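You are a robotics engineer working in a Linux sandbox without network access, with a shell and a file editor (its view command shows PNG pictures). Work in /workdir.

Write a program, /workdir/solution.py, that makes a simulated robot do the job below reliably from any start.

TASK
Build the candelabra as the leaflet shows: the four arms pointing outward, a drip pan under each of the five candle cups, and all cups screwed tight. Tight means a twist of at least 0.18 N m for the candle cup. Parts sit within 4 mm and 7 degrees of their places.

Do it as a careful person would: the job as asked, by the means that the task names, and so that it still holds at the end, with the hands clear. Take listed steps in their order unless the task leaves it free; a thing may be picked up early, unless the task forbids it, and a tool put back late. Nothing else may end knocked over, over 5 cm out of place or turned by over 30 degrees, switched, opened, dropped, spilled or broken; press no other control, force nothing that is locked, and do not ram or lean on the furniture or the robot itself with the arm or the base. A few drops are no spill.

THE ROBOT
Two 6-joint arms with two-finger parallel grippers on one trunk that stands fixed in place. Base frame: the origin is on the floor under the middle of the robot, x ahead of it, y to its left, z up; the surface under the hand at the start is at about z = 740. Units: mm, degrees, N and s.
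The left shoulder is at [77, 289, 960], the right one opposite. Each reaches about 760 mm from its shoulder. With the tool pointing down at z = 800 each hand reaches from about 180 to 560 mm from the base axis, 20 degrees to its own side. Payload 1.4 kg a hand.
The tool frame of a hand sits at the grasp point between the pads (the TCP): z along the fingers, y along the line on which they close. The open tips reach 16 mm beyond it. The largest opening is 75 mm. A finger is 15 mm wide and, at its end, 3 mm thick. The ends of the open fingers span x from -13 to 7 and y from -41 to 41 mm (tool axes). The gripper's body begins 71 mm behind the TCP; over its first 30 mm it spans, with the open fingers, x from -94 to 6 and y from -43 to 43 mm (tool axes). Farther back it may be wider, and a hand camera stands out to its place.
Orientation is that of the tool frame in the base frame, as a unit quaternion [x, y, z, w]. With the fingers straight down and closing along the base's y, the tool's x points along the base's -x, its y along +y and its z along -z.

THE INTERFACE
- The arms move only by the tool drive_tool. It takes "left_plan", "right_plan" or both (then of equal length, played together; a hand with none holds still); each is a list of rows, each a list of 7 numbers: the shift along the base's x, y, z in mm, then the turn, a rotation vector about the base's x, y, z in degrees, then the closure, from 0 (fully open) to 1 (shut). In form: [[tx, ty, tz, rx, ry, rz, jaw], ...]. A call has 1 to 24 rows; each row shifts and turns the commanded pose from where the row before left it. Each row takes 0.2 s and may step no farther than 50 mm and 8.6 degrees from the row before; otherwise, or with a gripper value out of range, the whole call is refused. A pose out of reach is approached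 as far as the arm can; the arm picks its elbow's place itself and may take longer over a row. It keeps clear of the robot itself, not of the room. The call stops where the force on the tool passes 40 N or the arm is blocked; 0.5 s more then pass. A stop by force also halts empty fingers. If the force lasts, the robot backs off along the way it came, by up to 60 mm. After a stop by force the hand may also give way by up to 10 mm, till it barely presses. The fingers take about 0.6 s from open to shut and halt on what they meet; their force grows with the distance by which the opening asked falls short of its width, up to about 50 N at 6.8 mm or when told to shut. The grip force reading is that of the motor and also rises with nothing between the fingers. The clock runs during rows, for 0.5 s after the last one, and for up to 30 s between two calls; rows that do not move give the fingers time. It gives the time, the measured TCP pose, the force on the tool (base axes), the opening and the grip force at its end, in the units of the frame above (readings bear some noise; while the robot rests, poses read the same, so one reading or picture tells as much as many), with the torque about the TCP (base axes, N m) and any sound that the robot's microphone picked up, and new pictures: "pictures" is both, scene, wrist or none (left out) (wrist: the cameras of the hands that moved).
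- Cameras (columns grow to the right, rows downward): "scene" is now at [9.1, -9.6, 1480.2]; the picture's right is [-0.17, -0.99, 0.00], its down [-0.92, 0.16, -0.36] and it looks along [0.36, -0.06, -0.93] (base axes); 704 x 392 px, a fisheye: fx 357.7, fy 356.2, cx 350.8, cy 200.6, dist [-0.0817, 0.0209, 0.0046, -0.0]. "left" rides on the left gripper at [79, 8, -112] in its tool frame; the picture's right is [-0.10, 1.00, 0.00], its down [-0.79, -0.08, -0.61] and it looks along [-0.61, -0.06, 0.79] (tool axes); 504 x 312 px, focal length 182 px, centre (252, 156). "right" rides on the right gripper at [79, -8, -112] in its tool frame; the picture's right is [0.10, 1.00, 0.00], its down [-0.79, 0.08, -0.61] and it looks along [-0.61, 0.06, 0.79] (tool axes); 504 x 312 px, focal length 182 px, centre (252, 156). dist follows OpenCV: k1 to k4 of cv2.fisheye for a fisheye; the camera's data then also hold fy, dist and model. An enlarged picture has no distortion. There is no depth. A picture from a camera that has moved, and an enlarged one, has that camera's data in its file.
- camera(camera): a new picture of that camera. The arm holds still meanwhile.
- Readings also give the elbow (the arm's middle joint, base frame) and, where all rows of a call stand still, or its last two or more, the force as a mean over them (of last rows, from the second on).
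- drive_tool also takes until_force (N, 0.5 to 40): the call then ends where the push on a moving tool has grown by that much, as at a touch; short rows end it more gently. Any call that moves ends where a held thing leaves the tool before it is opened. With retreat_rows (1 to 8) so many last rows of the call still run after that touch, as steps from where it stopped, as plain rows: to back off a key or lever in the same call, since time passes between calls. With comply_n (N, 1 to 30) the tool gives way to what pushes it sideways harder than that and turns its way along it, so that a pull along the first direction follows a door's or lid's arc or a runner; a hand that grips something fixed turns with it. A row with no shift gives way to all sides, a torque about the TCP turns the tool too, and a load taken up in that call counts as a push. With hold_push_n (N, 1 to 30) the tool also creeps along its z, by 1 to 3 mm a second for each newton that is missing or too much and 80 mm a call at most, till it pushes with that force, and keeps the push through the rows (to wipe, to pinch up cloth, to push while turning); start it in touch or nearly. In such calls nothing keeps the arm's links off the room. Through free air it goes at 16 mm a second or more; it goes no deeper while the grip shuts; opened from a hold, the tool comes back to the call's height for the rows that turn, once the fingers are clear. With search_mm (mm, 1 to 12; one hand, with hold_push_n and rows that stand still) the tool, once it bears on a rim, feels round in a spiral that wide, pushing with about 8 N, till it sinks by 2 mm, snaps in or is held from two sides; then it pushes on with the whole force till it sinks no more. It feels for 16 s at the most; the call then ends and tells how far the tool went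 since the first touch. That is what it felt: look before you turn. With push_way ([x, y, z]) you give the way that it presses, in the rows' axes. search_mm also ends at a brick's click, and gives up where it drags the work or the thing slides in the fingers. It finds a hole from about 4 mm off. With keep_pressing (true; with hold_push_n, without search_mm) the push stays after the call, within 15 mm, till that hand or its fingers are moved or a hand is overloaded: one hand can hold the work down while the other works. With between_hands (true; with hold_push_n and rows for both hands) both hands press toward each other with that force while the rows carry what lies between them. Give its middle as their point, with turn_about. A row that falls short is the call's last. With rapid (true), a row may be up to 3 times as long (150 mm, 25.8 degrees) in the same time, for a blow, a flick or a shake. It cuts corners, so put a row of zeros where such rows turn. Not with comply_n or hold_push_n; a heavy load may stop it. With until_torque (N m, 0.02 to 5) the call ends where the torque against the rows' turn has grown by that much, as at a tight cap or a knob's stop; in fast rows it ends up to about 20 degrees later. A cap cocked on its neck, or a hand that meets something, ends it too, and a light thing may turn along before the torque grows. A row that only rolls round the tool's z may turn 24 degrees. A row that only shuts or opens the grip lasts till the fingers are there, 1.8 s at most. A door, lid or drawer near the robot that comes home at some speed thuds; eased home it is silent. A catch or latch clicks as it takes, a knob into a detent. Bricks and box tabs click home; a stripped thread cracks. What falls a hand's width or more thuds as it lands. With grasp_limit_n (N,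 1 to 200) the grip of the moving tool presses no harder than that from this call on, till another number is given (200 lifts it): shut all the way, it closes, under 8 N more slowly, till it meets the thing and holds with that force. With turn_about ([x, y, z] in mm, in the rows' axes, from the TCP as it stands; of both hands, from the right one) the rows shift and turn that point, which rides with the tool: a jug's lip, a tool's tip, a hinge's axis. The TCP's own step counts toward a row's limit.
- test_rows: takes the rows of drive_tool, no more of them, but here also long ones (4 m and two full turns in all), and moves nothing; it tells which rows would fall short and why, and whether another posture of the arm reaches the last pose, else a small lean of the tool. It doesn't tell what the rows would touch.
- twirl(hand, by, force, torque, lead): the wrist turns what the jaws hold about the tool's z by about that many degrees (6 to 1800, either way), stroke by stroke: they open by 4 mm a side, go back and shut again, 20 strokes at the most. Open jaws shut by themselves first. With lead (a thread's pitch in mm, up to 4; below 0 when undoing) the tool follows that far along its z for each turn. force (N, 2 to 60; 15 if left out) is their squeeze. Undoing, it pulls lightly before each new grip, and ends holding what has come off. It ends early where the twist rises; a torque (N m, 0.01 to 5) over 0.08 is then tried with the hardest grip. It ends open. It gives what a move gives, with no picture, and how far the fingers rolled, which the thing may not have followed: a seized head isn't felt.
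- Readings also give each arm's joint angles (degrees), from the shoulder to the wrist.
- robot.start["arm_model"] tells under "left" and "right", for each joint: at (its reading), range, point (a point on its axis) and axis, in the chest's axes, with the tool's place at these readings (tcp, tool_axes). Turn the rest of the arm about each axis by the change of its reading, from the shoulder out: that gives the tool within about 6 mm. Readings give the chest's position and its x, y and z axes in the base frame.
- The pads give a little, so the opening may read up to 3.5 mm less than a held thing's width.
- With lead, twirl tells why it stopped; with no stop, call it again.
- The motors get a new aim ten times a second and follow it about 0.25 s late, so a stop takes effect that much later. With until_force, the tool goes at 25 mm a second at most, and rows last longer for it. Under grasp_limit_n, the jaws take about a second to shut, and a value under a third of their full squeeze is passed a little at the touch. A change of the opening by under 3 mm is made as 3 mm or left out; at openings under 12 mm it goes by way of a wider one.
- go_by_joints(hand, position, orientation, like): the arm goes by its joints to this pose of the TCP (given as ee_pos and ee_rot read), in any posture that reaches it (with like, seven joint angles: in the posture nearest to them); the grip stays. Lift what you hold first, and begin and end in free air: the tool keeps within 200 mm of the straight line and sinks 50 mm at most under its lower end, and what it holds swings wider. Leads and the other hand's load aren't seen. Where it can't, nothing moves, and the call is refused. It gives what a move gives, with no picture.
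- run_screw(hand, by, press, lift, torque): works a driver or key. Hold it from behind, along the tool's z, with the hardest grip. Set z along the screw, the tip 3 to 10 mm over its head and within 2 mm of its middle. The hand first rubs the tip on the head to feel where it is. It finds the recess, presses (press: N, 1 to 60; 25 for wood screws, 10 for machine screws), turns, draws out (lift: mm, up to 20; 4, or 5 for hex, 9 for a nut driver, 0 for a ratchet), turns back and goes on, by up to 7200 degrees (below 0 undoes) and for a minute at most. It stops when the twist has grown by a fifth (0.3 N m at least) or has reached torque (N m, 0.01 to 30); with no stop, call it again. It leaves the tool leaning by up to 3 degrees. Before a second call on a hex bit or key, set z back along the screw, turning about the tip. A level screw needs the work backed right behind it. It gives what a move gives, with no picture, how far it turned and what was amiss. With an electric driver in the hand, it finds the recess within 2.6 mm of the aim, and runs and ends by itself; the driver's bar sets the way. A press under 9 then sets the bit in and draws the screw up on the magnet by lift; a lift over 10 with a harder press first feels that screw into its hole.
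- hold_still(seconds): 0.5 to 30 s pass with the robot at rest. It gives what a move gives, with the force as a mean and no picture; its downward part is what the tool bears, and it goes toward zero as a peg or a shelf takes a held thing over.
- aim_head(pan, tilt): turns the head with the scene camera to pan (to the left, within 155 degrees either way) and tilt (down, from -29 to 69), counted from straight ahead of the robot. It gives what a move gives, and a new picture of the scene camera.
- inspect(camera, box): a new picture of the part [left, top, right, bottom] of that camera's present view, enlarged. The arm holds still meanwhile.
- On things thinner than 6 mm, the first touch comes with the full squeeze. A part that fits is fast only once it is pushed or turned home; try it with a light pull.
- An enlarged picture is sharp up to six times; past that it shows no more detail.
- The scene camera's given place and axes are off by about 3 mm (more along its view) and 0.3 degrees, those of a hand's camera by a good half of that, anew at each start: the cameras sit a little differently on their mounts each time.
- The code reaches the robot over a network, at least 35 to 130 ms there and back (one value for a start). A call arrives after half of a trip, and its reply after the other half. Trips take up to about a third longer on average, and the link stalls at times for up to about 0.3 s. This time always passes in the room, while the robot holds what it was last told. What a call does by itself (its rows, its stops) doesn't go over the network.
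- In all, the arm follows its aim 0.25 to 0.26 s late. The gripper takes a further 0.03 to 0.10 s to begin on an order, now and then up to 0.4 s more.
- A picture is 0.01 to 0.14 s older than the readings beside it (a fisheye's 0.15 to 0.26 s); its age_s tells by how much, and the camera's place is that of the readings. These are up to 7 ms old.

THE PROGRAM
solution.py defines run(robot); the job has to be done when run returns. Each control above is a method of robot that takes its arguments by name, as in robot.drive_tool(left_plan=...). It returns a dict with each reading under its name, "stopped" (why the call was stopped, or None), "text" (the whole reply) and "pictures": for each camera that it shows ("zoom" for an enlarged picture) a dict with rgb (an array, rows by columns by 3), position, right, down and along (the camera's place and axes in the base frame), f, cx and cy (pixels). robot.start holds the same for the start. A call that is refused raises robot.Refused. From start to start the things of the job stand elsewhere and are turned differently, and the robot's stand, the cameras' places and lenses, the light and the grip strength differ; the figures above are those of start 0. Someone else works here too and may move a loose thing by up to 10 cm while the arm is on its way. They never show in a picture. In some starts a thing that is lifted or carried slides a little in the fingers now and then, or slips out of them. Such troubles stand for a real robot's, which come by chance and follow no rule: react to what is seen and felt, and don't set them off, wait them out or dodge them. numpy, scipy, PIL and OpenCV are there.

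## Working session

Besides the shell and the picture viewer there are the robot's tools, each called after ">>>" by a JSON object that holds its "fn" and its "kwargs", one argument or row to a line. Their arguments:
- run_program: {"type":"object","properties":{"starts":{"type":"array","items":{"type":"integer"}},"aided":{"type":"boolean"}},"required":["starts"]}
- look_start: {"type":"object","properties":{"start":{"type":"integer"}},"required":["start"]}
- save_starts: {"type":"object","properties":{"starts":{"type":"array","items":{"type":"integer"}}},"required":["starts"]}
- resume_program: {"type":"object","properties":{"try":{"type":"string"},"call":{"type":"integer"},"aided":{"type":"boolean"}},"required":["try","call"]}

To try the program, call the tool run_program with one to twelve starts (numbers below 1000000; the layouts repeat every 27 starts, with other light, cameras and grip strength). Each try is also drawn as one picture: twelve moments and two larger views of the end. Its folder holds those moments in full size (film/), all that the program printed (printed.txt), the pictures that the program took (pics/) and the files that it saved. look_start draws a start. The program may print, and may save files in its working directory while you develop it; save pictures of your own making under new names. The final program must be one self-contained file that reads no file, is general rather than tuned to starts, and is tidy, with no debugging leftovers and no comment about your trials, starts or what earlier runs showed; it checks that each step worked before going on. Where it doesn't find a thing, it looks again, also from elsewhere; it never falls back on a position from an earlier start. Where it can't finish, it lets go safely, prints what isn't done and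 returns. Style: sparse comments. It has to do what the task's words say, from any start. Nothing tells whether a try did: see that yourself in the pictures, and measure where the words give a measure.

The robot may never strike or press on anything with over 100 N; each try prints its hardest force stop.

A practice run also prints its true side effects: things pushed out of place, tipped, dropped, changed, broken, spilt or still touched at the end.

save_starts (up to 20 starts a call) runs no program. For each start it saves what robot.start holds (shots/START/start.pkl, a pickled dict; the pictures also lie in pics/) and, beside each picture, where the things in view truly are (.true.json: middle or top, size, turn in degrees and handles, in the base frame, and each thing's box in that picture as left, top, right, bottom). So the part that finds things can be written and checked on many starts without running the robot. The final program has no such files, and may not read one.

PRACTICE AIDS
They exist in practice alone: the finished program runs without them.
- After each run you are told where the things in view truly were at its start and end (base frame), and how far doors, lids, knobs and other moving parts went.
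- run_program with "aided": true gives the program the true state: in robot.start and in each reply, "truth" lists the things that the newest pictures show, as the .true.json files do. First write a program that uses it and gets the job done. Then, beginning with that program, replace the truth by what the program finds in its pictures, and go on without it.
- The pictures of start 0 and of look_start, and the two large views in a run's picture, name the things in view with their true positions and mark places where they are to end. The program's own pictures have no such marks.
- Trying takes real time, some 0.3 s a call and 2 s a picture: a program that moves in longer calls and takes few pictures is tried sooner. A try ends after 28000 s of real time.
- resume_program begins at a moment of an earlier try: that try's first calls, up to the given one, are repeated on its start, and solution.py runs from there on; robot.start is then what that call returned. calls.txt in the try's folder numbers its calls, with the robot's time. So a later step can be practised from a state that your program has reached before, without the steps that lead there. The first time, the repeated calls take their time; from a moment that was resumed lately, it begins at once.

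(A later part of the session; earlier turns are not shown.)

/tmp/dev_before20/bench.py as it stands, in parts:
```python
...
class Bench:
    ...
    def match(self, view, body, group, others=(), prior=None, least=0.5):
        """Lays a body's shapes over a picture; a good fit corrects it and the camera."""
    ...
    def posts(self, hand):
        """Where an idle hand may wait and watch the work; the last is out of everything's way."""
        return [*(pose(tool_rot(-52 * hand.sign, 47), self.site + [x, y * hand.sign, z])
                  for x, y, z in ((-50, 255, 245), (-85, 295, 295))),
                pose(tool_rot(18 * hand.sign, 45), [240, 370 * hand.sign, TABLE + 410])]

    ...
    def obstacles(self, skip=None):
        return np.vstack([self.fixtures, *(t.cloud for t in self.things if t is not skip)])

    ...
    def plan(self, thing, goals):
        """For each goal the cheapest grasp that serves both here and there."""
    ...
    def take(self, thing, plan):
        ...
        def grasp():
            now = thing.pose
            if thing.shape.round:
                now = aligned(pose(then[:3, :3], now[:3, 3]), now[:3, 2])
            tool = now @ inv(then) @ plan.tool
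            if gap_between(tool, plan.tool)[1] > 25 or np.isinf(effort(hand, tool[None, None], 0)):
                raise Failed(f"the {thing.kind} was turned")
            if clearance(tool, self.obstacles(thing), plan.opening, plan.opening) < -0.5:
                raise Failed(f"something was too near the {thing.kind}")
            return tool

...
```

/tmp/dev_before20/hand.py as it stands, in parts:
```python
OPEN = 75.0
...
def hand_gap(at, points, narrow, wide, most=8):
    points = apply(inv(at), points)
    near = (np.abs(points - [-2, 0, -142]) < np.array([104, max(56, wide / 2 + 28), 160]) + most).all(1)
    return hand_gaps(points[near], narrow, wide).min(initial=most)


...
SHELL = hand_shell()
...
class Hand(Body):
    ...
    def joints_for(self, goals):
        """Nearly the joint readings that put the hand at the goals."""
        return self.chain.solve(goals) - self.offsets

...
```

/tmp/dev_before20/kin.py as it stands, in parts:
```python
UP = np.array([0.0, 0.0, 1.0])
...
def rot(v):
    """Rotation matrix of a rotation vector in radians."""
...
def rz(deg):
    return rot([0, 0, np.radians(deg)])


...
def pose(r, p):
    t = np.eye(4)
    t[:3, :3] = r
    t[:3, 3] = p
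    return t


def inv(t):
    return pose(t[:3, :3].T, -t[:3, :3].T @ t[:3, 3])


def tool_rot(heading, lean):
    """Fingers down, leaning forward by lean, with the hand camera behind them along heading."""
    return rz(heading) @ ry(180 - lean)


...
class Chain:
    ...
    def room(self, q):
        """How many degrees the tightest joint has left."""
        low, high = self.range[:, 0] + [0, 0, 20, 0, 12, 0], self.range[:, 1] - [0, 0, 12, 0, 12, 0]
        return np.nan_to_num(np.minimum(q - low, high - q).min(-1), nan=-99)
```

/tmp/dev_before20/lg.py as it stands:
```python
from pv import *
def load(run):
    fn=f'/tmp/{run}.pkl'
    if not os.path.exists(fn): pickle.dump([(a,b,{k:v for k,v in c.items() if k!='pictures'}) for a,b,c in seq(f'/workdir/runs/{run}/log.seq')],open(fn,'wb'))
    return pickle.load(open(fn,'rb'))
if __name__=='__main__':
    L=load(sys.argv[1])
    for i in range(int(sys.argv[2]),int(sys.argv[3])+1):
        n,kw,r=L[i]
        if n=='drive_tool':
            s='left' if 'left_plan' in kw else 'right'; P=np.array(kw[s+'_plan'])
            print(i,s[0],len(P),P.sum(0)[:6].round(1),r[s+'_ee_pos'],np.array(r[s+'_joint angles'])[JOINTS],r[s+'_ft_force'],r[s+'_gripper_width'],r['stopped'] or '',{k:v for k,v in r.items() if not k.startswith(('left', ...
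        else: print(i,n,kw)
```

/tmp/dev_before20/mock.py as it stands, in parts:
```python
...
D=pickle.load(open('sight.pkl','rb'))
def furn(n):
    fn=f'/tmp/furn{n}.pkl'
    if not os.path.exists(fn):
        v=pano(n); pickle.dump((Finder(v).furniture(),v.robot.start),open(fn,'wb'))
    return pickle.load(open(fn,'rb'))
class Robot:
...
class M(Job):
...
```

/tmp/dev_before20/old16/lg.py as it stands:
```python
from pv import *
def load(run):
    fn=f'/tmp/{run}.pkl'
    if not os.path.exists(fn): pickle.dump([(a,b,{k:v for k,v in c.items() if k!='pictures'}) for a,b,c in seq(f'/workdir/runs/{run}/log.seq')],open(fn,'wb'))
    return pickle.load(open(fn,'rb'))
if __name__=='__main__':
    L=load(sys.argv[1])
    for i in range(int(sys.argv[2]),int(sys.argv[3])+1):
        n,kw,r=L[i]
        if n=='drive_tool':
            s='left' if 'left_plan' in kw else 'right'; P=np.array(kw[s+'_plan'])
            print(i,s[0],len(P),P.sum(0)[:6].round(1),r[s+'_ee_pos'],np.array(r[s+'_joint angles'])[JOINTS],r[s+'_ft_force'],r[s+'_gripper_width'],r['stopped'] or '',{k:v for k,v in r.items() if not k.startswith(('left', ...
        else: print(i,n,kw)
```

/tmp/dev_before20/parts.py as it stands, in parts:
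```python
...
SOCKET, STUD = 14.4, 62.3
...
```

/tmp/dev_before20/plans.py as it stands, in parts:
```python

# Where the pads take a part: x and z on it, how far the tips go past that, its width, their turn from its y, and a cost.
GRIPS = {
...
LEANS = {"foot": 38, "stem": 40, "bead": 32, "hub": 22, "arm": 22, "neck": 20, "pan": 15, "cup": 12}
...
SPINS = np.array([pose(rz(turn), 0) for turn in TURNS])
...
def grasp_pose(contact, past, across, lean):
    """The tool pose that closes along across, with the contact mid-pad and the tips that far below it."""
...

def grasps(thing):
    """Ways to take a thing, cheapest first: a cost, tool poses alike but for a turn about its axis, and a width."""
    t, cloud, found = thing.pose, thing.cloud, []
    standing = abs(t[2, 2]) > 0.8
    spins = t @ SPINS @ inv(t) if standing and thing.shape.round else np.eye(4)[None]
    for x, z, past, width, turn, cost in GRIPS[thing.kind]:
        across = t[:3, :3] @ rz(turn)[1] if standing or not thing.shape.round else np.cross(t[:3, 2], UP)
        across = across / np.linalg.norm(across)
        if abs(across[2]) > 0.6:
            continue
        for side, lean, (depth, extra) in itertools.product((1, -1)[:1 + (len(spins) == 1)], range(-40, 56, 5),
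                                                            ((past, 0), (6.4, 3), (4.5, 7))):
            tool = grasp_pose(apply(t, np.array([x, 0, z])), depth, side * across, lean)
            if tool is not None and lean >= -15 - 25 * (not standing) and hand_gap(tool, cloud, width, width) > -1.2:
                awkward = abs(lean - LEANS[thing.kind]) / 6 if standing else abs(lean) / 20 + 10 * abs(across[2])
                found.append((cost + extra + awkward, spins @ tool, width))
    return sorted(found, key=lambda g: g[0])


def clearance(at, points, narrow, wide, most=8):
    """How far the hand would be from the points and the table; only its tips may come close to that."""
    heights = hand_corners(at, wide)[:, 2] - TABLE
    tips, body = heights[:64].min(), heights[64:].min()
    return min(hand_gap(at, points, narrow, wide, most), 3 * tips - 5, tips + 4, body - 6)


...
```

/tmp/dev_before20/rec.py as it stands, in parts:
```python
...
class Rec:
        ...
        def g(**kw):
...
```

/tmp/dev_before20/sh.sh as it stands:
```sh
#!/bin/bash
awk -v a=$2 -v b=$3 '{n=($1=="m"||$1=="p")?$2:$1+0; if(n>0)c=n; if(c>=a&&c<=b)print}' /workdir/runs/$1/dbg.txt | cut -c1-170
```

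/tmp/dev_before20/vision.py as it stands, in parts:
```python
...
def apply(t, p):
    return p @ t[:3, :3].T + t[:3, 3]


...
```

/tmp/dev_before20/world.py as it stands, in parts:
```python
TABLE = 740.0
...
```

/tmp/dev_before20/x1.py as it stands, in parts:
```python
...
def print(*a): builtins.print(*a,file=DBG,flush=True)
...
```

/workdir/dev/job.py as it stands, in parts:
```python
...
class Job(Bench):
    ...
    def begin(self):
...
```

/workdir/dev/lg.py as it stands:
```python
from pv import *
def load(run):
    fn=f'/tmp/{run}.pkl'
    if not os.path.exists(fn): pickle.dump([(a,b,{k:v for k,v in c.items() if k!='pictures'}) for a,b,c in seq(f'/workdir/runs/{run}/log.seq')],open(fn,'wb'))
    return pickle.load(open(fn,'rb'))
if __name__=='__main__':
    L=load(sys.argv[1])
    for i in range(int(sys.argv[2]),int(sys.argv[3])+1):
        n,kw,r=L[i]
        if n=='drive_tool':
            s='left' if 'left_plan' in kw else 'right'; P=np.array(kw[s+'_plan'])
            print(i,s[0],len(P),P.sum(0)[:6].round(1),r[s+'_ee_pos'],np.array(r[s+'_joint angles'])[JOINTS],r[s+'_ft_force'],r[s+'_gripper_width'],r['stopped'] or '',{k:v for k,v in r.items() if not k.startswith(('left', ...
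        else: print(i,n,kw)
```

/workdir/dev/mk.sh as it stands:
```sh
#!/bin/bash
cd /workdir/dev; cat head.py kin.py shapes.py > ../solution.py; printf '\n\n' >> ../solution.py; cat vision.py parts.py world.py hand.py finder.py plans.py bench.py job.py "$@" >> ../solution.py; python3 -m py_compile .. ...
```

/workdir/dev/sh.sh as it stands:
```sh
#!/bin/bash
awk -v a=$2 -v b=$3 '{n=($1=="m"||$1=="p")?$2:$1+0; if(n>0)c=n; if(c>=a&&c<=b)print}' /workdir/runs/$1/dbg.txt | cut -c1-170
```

```bash
cd /workdir/dev; python3 - <<'E'
s=open('plans.py').read()
a=s.index('# Where the pads take'); b=s.index('LEANS =')
s=s[:a]+'''X, Y = np.eye(3)[:2]
# Where the pads take a part: x and z on it, how far the tips go past that, its width, the line they close on, and a cost.
GRIPS = {
    "foot": [(0, 112, 13, 5.6, Y, 0), (0, 135, 13, 5.6, Y, 3), (0, 160, 13, 5.6, Y, 8)],
    "stem": [(0, 18, 10, 30.4, Y, 0), (0, 22.5, 10, 45, UP, 4)], "bead": [(0, 11, 7, 35, Y, 0)],
    "hub": [(0, 15, 10, 46.3, Y, 0)], "neck": [(0, 16.5, 7, 22.2, Y, 0)], "pan": [(0, 12, 7.5, 48, Y, 0)],
    "cup": [(0, 25, 12, 29, Y, 0), (0, 16.5, 12, 33, UP, 8)],
    "arm": [(32, 15, 9, 7.2, Y, 0.5), (26, 18, 11, 7.2, Y, 0), (39, 14, 8, 7.2, Y, 1.5), (21, 23, 12, 7.2, Y, 0),
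            (0, 17, 8, 8, X, 9), (44, 14, 8, 7.2, UP, 8), *((STUD, 33, 8, 16, rz(turn)[1], 8) for turn in range(0, 180, 30))],
}
'''+s[b:]
a=s.index('def grasps('); b=s.index('def clearance(')
s=s[:a]+'''def grasps(thing):
    """Ways to take a thing, cheapest first: a cost, tool poses alike but for a turn about its axis, and a width."""
    t, cloud, found = thing.pose, thing.cloud, []
    standing = abs(t[2, 2]) > 0.8
    spins = t @ SPINS @ inv(t) if standing and thing.shape.round else np.eye(4)[None]
    for x, z, past, width, line, cost in GRIPS[thing.kind]:
        contact, lines = apply(t, np.array([x, 0, z])), [t[:3, :3] @ line]
        if thing.shape.round and not standing and line is Y:
            level = np.cross(t[:3, 2], UP) / np.linalg.norm(t[:2, 2])
            lines = [rot(t[:3, 2] * np.radians(roll)) @ level for roll in (0, -11, 11, -22, 22)]
        for across in (line for line in lines if abs(line[2]) < 0.6):
            deepest = (contact[2] - TABLE - 1.8 - abs(across[2]) * (width / 2 + 8)) / np.linalg.norm(across[:2])
            depths = (past, 6.4, 4.5) if standing else {min(depth, deepest) for depth in (past, 6.4)}
            for side, lean, depth in itertools.product((1, -1)[:1 + (len(spins) == 1)], range(-15 if standing else -40, 56, 5), depths):
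                tool = grasp_pose(contact, depth, side * across, lean)
                if tool is not None and hand_gap(tool, cloud, width, width) > -1.2:
                    awkward = abs(lean - LEANS[thing.kind]) / 6 if standing else abs(lean) / 20 + 10 * abs(across[2])
                    found.append((cost + awkward + np.interp(depth, [4.5, 6.4, past], [7, 3, 0]), spins @ tool, width))
    return sorted(found, key=lambda g: g[0])


'''+s[b:]
s=s.replace("3 * tips - 5,","3 * tips - 1,")
open('plans.py','w').write(s)
s=open('bench.py').read()
s=s.replace("if clearance(tool, self.obstacles(thing), plan.opening, plan.opening) < -0.5:","if hand_gap(tool, self.obstacles(thing), plan.opening, plan.opening) < -0.5:")
open('bench.py','w').write(s)
E
(timeout 570 python3 mock2.py cup 0 16 > /tmp/o1 2>&1 &  timeout 570 python3 mock2.py arm 0 16 > /tmp/o2 2>&1; wait); cut -c1-150 /tmp/o1 /tmp/o2 | grep -v RECOVER
```

```text
0 cup 0 ok site [375. -15.] at [ 437. -111.] d 114 hd -121 6s cupR45/15> cupR15/4
1 cup 1 ok site [375.  15.] at [ 560. -118.] d 228 hd 62 13s cupR35/19>_ cupR35/8
2 cup 2 ok site [360.  15.] at [ 382. -108.] d 125 hd -8 1s cupR19/8
3 cup 3 ok site [360.   0.] at [354. -83.] d 83 hd 66 6s cupR46/17>_ cupR5/6
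4 cup 4 ok site [360. -15.] at [ 505. -124.] d 181 hd 46 12s cupR10/17>_ cupR35/8
5 cup 5 FAILED site [360.  30.] at [431.  77.] d 85 hd 48 53s 
6 cup 6 ok site [360.  15.] at [ 381. -165.] d 181 hd 93 0s cupR0/8
7 cup 7 ok site [435. -15.] at [ 558. -246.] d 262 hd -136 10s cupR45/15> cupR20/5
8 cup 8 ok site [390.  15.] at [ 560. -206.] d 279 hd -129 11s cupR45/14> cupR10/4
9 cup 9 ok site [360.  30.] at [ 346. -126.] d 157 hd -95 0s cupR35/9
10 cup 10 ok site [375.   0.] at [591.  59.] d 224 hd -153 9s cupL40/28>_ cupR15/8
11 cup 11 ok site [375. -60.] at [ 580. -262.] d 288 hd 64 7s cupR40/18>_ cupL15/5
12 cup 12 ok site [360.   0.] at [ 402. -135.] d 141 hd -7 0s cupR10/4
13 cup 13 ok site [360. -15.] at [602. -33.] d 243 hd -109 7s cupR45/15> cupR15/4
14 cup 14 ok site [360.   0.] at [ 359. -167.] d 167 hd 107 8s cupR10/16>_ cupL19/9
15 cup 15 ok site [375.  15.] at [ 459. -358.] d 382 hd -37 0s cupR5/4
0 arm 0 FAILED site [375. -15.] at [440.  29.] d 78 hd -35 20s cupL10/5> neckL20/8>
1 arm 1 ok site [375.  15.] at [500.  85.] d 143 hd 149 21s armL30/61*>_ armL35/30> armL30/4
2 arm 2 FAILED site [360.  15.] at [281. 101.] d 117 hd 128 3s armR4/49
3 arm 3 FAILED site [360.   0.] at [427.  98.] d 119 hd 145 11s neckL20/8>
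4 arm 4 ok site [360. -15.] at [475. 183.] d 229 hd 132 29s armL11/49*>_ armL35/30> armL15/5
5 arm 5 ok site [360.  30.] at [261. 148.] d 154 hd 134 5s armL35/31> armL5/11
6 arm 6 ok site [360.  15.] at [519. 159.] d 215 hd -1 15s armL6/54>_ armL35/29> armL30/3
7 arm 7 FAILED site [435. -15.] at [640.  14.] d 207 hd -49 7s 
8 arm 8 ok site [390.  15.] at [499.  64.] d 120 hd -28 4s armL6/48*>_ armL15/22
9 arm 9 ok site [360.  30.] at [309. 150.] d 130 hd -34 5s armR30/48*>_ armR15/23
10 arm 10 FAILED site [375.   0.] at [439.  99.] d 118 hd -67 13s neckR25/10>
11 arm 11 ok site [375. -60.] at [536. -58.] d 161 hd -22 15s armR30/56>_ armL35/38> armL20/12
12 arm 12 ok site [360.   0.] at [283. 287.] d 297 hd 5 8s panL15/3> armL20/23
13 arm 13 FAILED site [360. -15.] at [675. 136.] d 349 hd -23 6s 
14 arm 14 ok site [360.   0.] at [392. 154.] d 157 hd 179 0s armL20/23
15 arm 15 FAILED site [375.  15.] at [529.  -1.] d 155 hd 49 5s 
```

```bash
cd /workdir/dev; grep -E "TAKE arm|site" ../runs/019_start11/dbg.txt | head; python3 - <<'E'
from mock import *
from lg import load
L=load('019_start11'); r=L[270][2]
T=pose(Rot.from_quat(r['right_ee_rot']).as_matrix(),r['right_ee_pos']); print(T.round(2), r['right_joint angles'],r['right_elbow'])
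f,start=furn(11); rb=Robot(start); j=M(rb); rb.job=j; j.furn=f; j.layout=D[11]; j.log=[]; j.begin(); print(j.site)
h=j.hands[0]
for p in j.posts(h): print(p[:3,3],hand_gap(T,apply(p,SHELL),0,OPEN,60),hand_gap(p,j.fixtures,0,OPEN,60))
for d,z in ((260,245),(310,295)):
  for b in range(40,141,10):
    o=[]
    for off in (0,15,27,40):
        p=pose(tool_rot(b-180+off,47),j.site+rz(b)@[d,0,z]); o.append('%4.0f %3.0f %3.0f|'%(h.chain.room(h.joints_for(p)),hand_gap(T,apply(p,SHELL),0,OPEN,60),hand_gap(p,j.fixtures,0,OPEN,60)))
    print(d,b,*o)
E
grep -c "q0.00 n0" ../runs/019_start*/dbg.txt
```

```text
29 t22 site [375. -60. 740.] [array([-0.4, -1.1,  0.4, -0.7, -0.8, -0.2]), array([-0.2, -2.1,  0.8, -1.4,  0.4, -1.6])]
29 t22 TAKE arm [493. -43. 766.] right lean 20 head 31 cost 7.8 open 23
50 t62 TAKE arm [ 368. -169.  766.] right lean 20 head 54 cost 12.1 open 23
212 t261 TAKE arm [ 391. -260.  766.] right lean 25 head 10 cost 4.3 open 23
249 t299 TAKE arm [ 509. -520.  766.] right lean 30 head -27 cost 6.2 open 23
387 t407 TAKE arm [483. 181. 766.] left lean 25 head -94 cost 8.1 open 23
428 t457 TAKE arm [ 398. -238.  766.] right lean 30 head 6 cost 9.6 open 23
472 t505 TAKE arm [595.  -9. 766.] left lean 35 head -12 cost 12.6 open 32
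[[ -0.57   0.76   0.3  350.8 ]
 [  0.65   0.65  -0.4  -47.8 ]
 [ -0.5   -0.04  -0.86 889.9 ]
 [  0.     0.     0.     1.  ]] [47.5, 31.3, 0.0, 85.4, 69.7, 119.6, 98.4] [166.0, -183.8, 1186.0]
[375. -60. 740.]
[325. 195. 985.] -12.781053980903359 60.0
[ 290.  235. 1035.] 18.538131865423814 60.0
[ 240.  370. 1150.] 60.0 60.0
260 40  -99  60  60|  -99  60  60|  -99  60  60|  -99  60  60|
260 50  -99  60  60|  -99  60  60|  -99  60  60|  -99  60  60|
260 60  -99  60  60|  -99  60  60|    2  60  60|   24  60  60|
260 70  -19  60  60|    5  48  60|   22  44  60|   34  46  60|
260 80    2  25  60|   22  18  60|   33  19  60|   39  25  60|
260 90   17  10  60|   32  -3  60|   37  -9  60|   40   1  60|
260 100   30   2  60|   37  -5  60|   34 -13  60|   30 -24  60|
260 110   34  -1  60|   28  -4  60|   25 -13  60|   24 -23  60|
260 120   25  -1  60|   23  -6  60|   22 -16  60|   23 -24  60|
260 130   21   2  59|   22  -7  60|   24 -13  60|   28 -21  60|
260 140   24  -2  57|   28  -7  59|   32  -9  60|   20 -16  60|
310 40  -99  60  60|  -99  60  60|  -99  60  60|  -99  60  60|
310 50  -99  60  60|  -99  60  60|  -99  60  60|  -99  60  60|
310 60  -99  60  60|  -99  60  60|  -99  60  60|   -5  60  60|
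310 70  -99  60  50|  -25  60  52|   -1  60  51|   19  60  49|
310 80  -20  60  40|   -0  60  43|   16  53  41|   31  60  45|
310 90   -5  43  42|   13  34  36|   26  31  39|   38  31  57|
310 100    6  35  40|   22  24  47|   32  22  60|   40  16  60|
310 110   15  29  60|   27  27  60|   34  20  60|   35   8  60|
310 120   23  33  60|   30  35  60|   33  24  60|   32  16  60|
310 130   30  42  60|   28  31  60|   23  21  60|   14  17  60|
310 140   25  35  60|   15  27  60|    5  15  60|   -5  13  60|
../runs/019_start0/dbg.txt:33
../runs/019_start1/dbg.txt:0
../runs/019_start10/dbg.txt:16
../runs/019_start11/dbg.txt:78
../runs/019_start15/dbg.txt:14
../runs/019_start19/dbg.txt:13
../runs/019_start2/dbg.txt:12
../runs/019_start3/dbg.txt:16
../runs/019_start5/dbg.txt:3
../runs/019_start7/dbg.txt:0
../runs/019_start8/dbg.txt:13
../runs/019_start9/dbg.txt:14
```

```bash
cd /workdir/dev; python3 - <<'E'
import glob,re,collections,numpy as np
for s in (0,2,3,8,9,10,11,15,19):
    Q=collections.defaultdict(list)
    for l in open(f'../runs/019_start{s}/dbg.txt'):
        m=re.match(r'     m (\d+) (\w+) (\S+) q(\S+) n(\d+)',l)
        if m and int(m[5])>4 and int(m[1])>40: Q[m[3]].append(float(m[4]))
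    print(s,' '.join('%s %d/%d/%d'%(k,*(100*np.percentile(v,[3,15,50]))) for k,v in sorted(Q.items()) if k not in('rack','fingers+')))
E
./sh.sh 019_start9 975 994 | grep -v "^     p"
```

```text
0 arm 45/53/75 bead 80/86/94 cup 68/79/81 foot 62/64/84 foot+ 59/62/68 hub 76/78/83 neck 55/62/76 pan 69/73/78 stem 23/54/77
2 arm 58/68/77 bead 88/90/94 cup 66/77/81 foot 62/80/89 foot+ 63/70/73 hub 75/79/84 neck 65/68/74 pan 58/73/81 stem 68/72/79
3 arm 49/68/75 bead 79/87/92 cup 66/77/83 foot 63/73/90 foot+ 62/67/70 hub 76/77/84 neck 58/68/73 pan 69/73/81 stem 70/71/77
8 arm 61/68/75 bead 89/90/93 cup 73/78/82 foot 65/80/89 foot+ 64/68/73 hub 77/81/86 neck 60/68/74 pan 71/73/82 stem 76/77/80
9 arm 45/67/73 bead 75/85/90 cup 64/73/78 foot 64/71/85 foot+ 60/65/70 hub 72/77/82 neck 54/62/73 pan 65/69/75 stem 68/70/77
10 arm 33/62/75 bead 82/87/92 cup 53/77/81 foot 47/74/89 foot+ 8/48/67 hub 67/73/81 neck 59/67/75 pan 40/71/80 stem 63/74/78
11 arm 47/66/73 bead 82/88/91 cup 30/74/78 foot 64/71/82 foot+ 57/65/71 hub 68/78/82 neck 55/62/73 pan 60/67/76 stem 73/74/78
15 arm 50/65/74 bead 73/76/81 cup 71/77/81 foot 66/80/87 foot+ 58/62/68 hub 72/75/83 neck 59/66/72 pan 64/73/77 stem 64/72/79
19 arm 50/67/74 bead 87/89/91 cup 65/75/82 foot 64/72/85 foot+ 61/64/69 hub 73/77/82 neck 62/70/74 pan 65/68/78 stem 72/75/83
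     m 982 right pan q0.74 n61 [-1.67  0.47 -0.78] [-0.22 -0.42  0.  ] 
     m 982 right arm q0.63 n27 [-0.23 -0.09  0.33] [0.06 0.27 0.11] 
     m 982 right cup q0.69 n36 [0.02 0.3  0.03] [ 0.82  0.09 -0.46] 
     m 983 left pan q0.76 n66 [ 0.07 -0.21 -0.5 ] [-0.24  0.04  0.05] 
     m 983 left arm q0.71 n29 [-0.    0.38 -0.21] [0.02 0.21 0.44] 
     m 983 left cup q0.75 n37 [ 0.04 -0.2  -0.05] [0.47 0.23 0.43] 
983 t1211   measure [0.1  4.22 0.87] [ 0.04 -0.03  4.22] sd [0.24 0.44 0.18] F [-0.9 -1.4  2.3] w 26.1
987 t1214   inserted [4.35 3.07 1.23] [-1.  -3.2  2.4]
     m 991 right pan q0.83 n65 [4.68 2.02 2.38] [-0.47 -0.03 -0.27] 
     m 991 right arm q0.71 n54 [-0.58 -0.77 -0.82] [ 1.16  0.57 -2.66] 
     m 991 right cup q0.78 n53 [ 2.71  1.1  -1.19] [ 0.02  0.11 -0.14] 
     m 992 left pan q0.37 n33 [ 1.07  0.67 -1.03] [-0.77 -0.14  0.02] BAD
     m 992 left arm q0.21 n8 [-0.41 -0.1   0.09] [-0.1  -0.09 -0.05] BAD
     m 992 left cup q0.77 n49 [ 4.04  1.65 -0.99] [-0.06  0.46 -0.47] 
     m 993 scene pan q0.00 n0 [0. 0. 0.] [0. 0. 0.] BAD
     m 993 scene arm q0.00 n0 [0. 0. 0.] [0. 0. 0.] BAD
     m 993 scene cup q0.00 n0 [0. 0. 0.] [0. 0. 0.] BAD
993 t1218   measure [3.9  2.64 0.39] [3.67 1.36 2.62] sd [0.26 0.31 0.2 ] F [-0.2  0.  -0.3] w 45.2
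993 t1218 TROUBLE the cup was not on its seat ['fill_one', 'leave']
```

```bash
cd /workdir/dev; for s in 0 2 3 8 9 10 11 15 19; do echo == $s; grep -A1 "  drive " ../runs/019_start$s/dbg.txt | grep "drive" | cut -c1-150; done; ./sh.sh 019_start10 868 914 | cut -c1-120 | grep "  p " | tail -36
```

```text
== 0
614 t668   drive True h 4.2 [0.   0.   0.16 0.22 0.44 0.47] [0.01 0.  ]
== 2
610 t744   drive True h 4.6 [0.   0.   0.2  0.25 0.28 0.34] [0.02 0.01]
844 t1036   drive True h 3.7 [0.   0.   0.4  0.36] [0.05 0.  ]
923 t1157   drive True h 4.2 [0.   0.   0.34 0.31] [0.02 0.01]
1010 t1300   drive True h 4.4 [0.   0.   0.37 0.4 ] [-0.01  0.01]
1095 t1437   drive True h 3.4 [0.   0.   0.12 0.29 0.42] [0.04 0.  ]
== 3
602 t690   drive True h 4.2 [0.   0.   0.11 0.17 0.21 0.3  0.24 0.2  0.23 0.22 0.21 0.25 0.26 0.32] [0.05 0.03]
849 t1000   drive True h 3.7 [0.   0.   0.12 0.29 0.26 0.21 0.13 0.17 0.25 0.31] [ 0.05 -0.01]
930 t1125   drive True h 3.3 [0.   0.   0.1  0.28 0.36] [0.   0.05]
== 8
567 t663   drive True h 4.7 [0.   0.   0.24 0.32 0.33] [0.02 0.01]
805 t941   drive True h 4.3 [0.   0.   0.22 0.38 0.22 0.2  0.27 0.39] [0.02 0.  ]
887 t1072   drive True h 3.9 [0.   0.   0.05 0.17 0.37 0.26 0.19 0.2  0.34] [0.04 0.03]
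971 t1199   drive True h 3.5 [0.   0.   0.18 0.29 0.39] [0.02 0.02]
1063 t1353   drive True h 4.4 [0.   0.   0.2  0.17 0.19 0.31 0.33] [0.07 0.02]
== 9
561 t640   drive True h 4.5 [0.   0.   0.14 0.21 0.14 0.3  0.22 0.18 0.15 0.23 0.31] [-0.01  0.  ]
789 t924   drive True h 3.9 [0.   0.   0.41 0.41] [0.01 0.01]
869 t1046   drive True h 3.8 [0.   0.   0.14 0.37 0.49] [0.01 0.04]
949 t1173   drive True h 3.9 [0.  0.  0.4 0.3] [0.02 0.  ]
== 10
652 t778   drive True h 4.2 [0.   0.   0.17 0.24 0.39 0.22 0.24 0.15 0.1  0.14 0.21 0.15 0.11 0.14 0.25 0.28] [0.02 0.02]
909 t1108   drive True h 3.8 [0.   0.   0.18 0.26 0.23 0.21 0.21 0.21 0.26 0.2  0.13 0.09 0.21 0.26 0.1  0.2 ] [-0.01  0.01]
967 t1177   drive True h -0.0 [0.   0.   0.18 0.27 0.21 0.11 0.15 0.27 0.28 0.18 0.08 0.21 0.3 ] [0.03 0.02]
1026 t1264   drive True h 3.1 [0.   0.   0.33 0.22 0.18 0.19 0.26 0.29] [-0.01  0.  ]
== 11
698 t807   drive True h 4.5 [0.   0.   0.12 0.24 0.15 0.2  0.16 0.28 0.25 0.17 0.23 0.32] [ 0.01 -0.02]
927 t1088   drive True h 4.2 [0.   0.   0.25 0.22 0.21 0.36 0.34] [0.02 0.04]
1006 t1206   drive True h 3.9 [0.   0.   0.27 0.34 0.37] [ 0.02 -0.03]
1145 t1401   drive True h 4.2 [0.   0.   0.21 0.42 0.34] [0.05 0.01]
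== 15
631 t717   drive True h 4.4 [0.   0.   0.09 0.15 0.1  0.11 0.22 0.19 0.2  0.17 0.19 0.24 0.08 0.15 0.26 0.24] [0.01 0.03]
869 t1013   drive True h 5.0 [0.   0.   0.29 0.27 0.23 0.3 ] [-0.01  0.05]
952 t1147   drive True h 3.3 [0.   0.   0.25 0.27 0.25 0.2  0.25 0.29 0.33] [0.   0.02]
1043 t1294   drive True h 4.9 [0.   0.   0.28 0.15 0.15 0.29] [0.01 0.01]
1126 t1447   drive True h 4.1 [0.   0.   0.31 0.3 ] [0.01 0.05]
== 19
598 t696   drive True h 4.5 [0.   0.   0.11 0.16 0.18 0.24 0.23 0.12 0.27 0.28 0.3 ] [0.06 0.01]
841 t974   drive True h 4.0 [0.   0.   0.39 0.38] [ 0.06 -0.01]
922 t1099   drive True h 3.6 [0.   0.   0.17 0.23 0.29 0.36] [-0.01  0.01]
1006 t1220   drive True h 3.9 [0.   0.   0.21 0.38 0.31] [0.01 0.02]
1092 t1349   drive True h 4.3 [0.   0.   0.41 0.41] [ 0.02 -0.01]
     p 871 r 3 [318.7 -63.8 915.5] st [-0.5  0.3  0.7] F [ 0.7  0.  -0.5] T -0.02 w 42.2 el 97
     p 873 r 3 [320.2 -64.7 916.5] st [-1.   0.2  0.5] F [-1.8 -1.3 -0.3] T 0.01 w 42.2 el 97
     p 875 r 3 [320.8 -64.7 915.5] st [-1.   0.2  1.2] F [ 0.  -0.9 -0.7] T -0.02 w 42.2 el 97
     p 877 r 3 [320.8 -64.2 916.6] st [0.1 0.4 1. ] F [1.2 0.8 0.3] T -0.01 w 42.2 el 98
     p 879 r 3 [323.3 -62.7 916.7] st [-0.6 -0.   0.6] F [-1.4 -0.6 -0.5] T -0.02 w 42.2 el 98
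     p 881 r 1 [322.2 -63.3 916.5] st [-0.1 -0.1  0.2] F [1.5 0.4 0.4] T 0.0 w 42.2 el 98
     p 882 r 9 [318.1 -61.9 916.1] st [-1.1  0.3  1. ] F [2.6 2.  1.4] T 0.05 w 26.4 el 98
     p 883 r 19 [316.8 -61.3 915.3] st [ 0.2 -0.2  1.3] F [-1.2  0.3 -0.4] T 0.02 w 26.4 el 97
     p 884 r 19 [317.7 -61.4 914.7] st [-0.7 -0.2  1.5] F [1.5 2.1 0.1] T 0.05 w 26.7 el 97
     p 885 r 19 [317.2 -61.1 914.2] st [-0.2 -0.4  1.5] F [1.5 2.7 0.3] T 0.04 w 26.4 el 98
     p 886 r 19 [317.6 -61.  913.8] st [-0.6 -0.5  1.4] F [ 2.8  2.5 -0.9] T 0.04 w 26.4 el 98
     p 887 r 19 [316.4 -60.7 913.3] st [ 0.6 -0.8  1.4] F [-0.2  1.6 -0.7] T 0.05 w 26.4 el 98
     p 888 r 19 [316.7 -60.8 912.9] st [ 0.3 -0.7  1.4] F [-0.3  1.6  0.7] T 0.09 w 26.7 el 98
     p 889 r 19 [316.7 -61.2 912.3] st [ 0.3 -0.3  1.5] F [-1.6  1.6  0.5] T 0.03 w 26.4 el 98
     p 890 r 19 [318.4 -60.6 911.8] st [-1.4 -0.9  1.5] F [1.3 2.4 0.2] T 0.19 w 26.7 el 98
     p 891 r 11 [323.  -63.3 911.9] st [-0.7 -0.4  1.2] F [1.  1.7 0.2] T 0.0 w 26.4 el 99
     p 892 r 1 [323.3 -63.3 912. ] st [-1.3 -0.3  1.3] F [0.  0.9 0.1] T 0.18 w 26.0 el 99
     p 893 r 1 [323.  -63.5 912. ] st [-1.5 -0.1  1.5] F [-2.8 -2.1 -1. ] T 0.26 w 26.4 el 98
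     p 894 r 1 [323.2 -63.9 912.2] st [-2.   0.4  1.4] F [ 1.1  2.  -0.8] T 0.23 w 26.4 el 98
     p 895 r 1 [322.5 -64.4 912.1] st [-1.7  0.9  1.6] F [ 2.1  1.2 -0.5] T 0.21 w 26.0 el 98
     p 896 r 1 [322.  -65.2 911.9] st [-1.6  1.6  1.9] F [-0.1  0.   0.2] T 0.21 w 26.0 el 98
     p 897 r 1 [321.3 -65.7 911.7] st [-1.1  1.9  2. ] F [-1.2 -1.3 -0.4] T 0.21 w 26.0 el 98
     p 898 r 1 [319.7 -65.3 911.7] st [0.3 1.4 1.9] F [-1.6 -0.6  0.5] T 0.26 w 26.0 el 98
     p 899 r 1 [319.4 -66.4 912. ] st [0.4 2.2 1.6] F [ 0.   0.7 -0.4] T 0.2 w 26.4 el 98
     p 900 r 1 [318.1 -65.3 911.8] st [1.4 1.2 1.8] F [-0.2  0.2  0.4] T 0.13 w 26.4 el 97
     p 901 r 1 [317.3 -66.3 911.7] st [1.9 2.1 1.9] F [1.3 0.5 0.1] T 0.09 w 26.0 el 98
     p 902 r 1 [316.5 -66.8 911.8] st [2.4 2.4 1.8] F [-0.5  1.2  1. ] T 0.21 w 26.0 el 98
     p 903 r 1 [315.7 -66.  911.8] st [3.  1.6 1.8] F [-4.  -1.9  0.3] T 0.26 w 26.0 el 97
     p 904 r 1 [314.5 -65.2 912. ] st [3.7 1.  1.5] F [0.  2.2 0.1] T 0.1 w 26.0 el 97
     p 905 r 1 [313.8 -65.3 911.8] st [4.2 1.2 1.7] F [ 1.1  1.9 -0.3] T 0.2 w 26.0 el 97
     p 906 r 2 [316.6 -65.  911.7] st [1.3 0.9 1.8] F [-0.6 -1.3 -0.7] T 0.03 w 40.9 el 97
     p 907 r 1 [317.9 -63.9 912.1] st [-0.2 -0.2  1.3] F [1.5 1.5 0. ] T -0.01 w 40.9 el 97
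     p 908 r 1 [317.5 -63.7 912.3] st [-0.2 -0.3  1.1] F [-0.6  0.3 -1.3] T 0.01 w 40.9 el 97
     p 909 r 17 [322.7 -63.1 912.2] st [-0.4 -0.6  0.9] F [ 0.4  0.1 -0.5] T 0.01 w 40.9 el 99
     p 910 r 12 [318.2 -64.9 912.3] st [-0.  -0.1  0.8] F [ 1.8  0.2 -0.1] T -0.01 w 40.9 el 98
     p 911 r 4 [315.7 -69.2 955.9] st [0.4 0.3 2.1] F [ 0.1  0.5 -0.8] T -0.03 w 40.9 el 90
```

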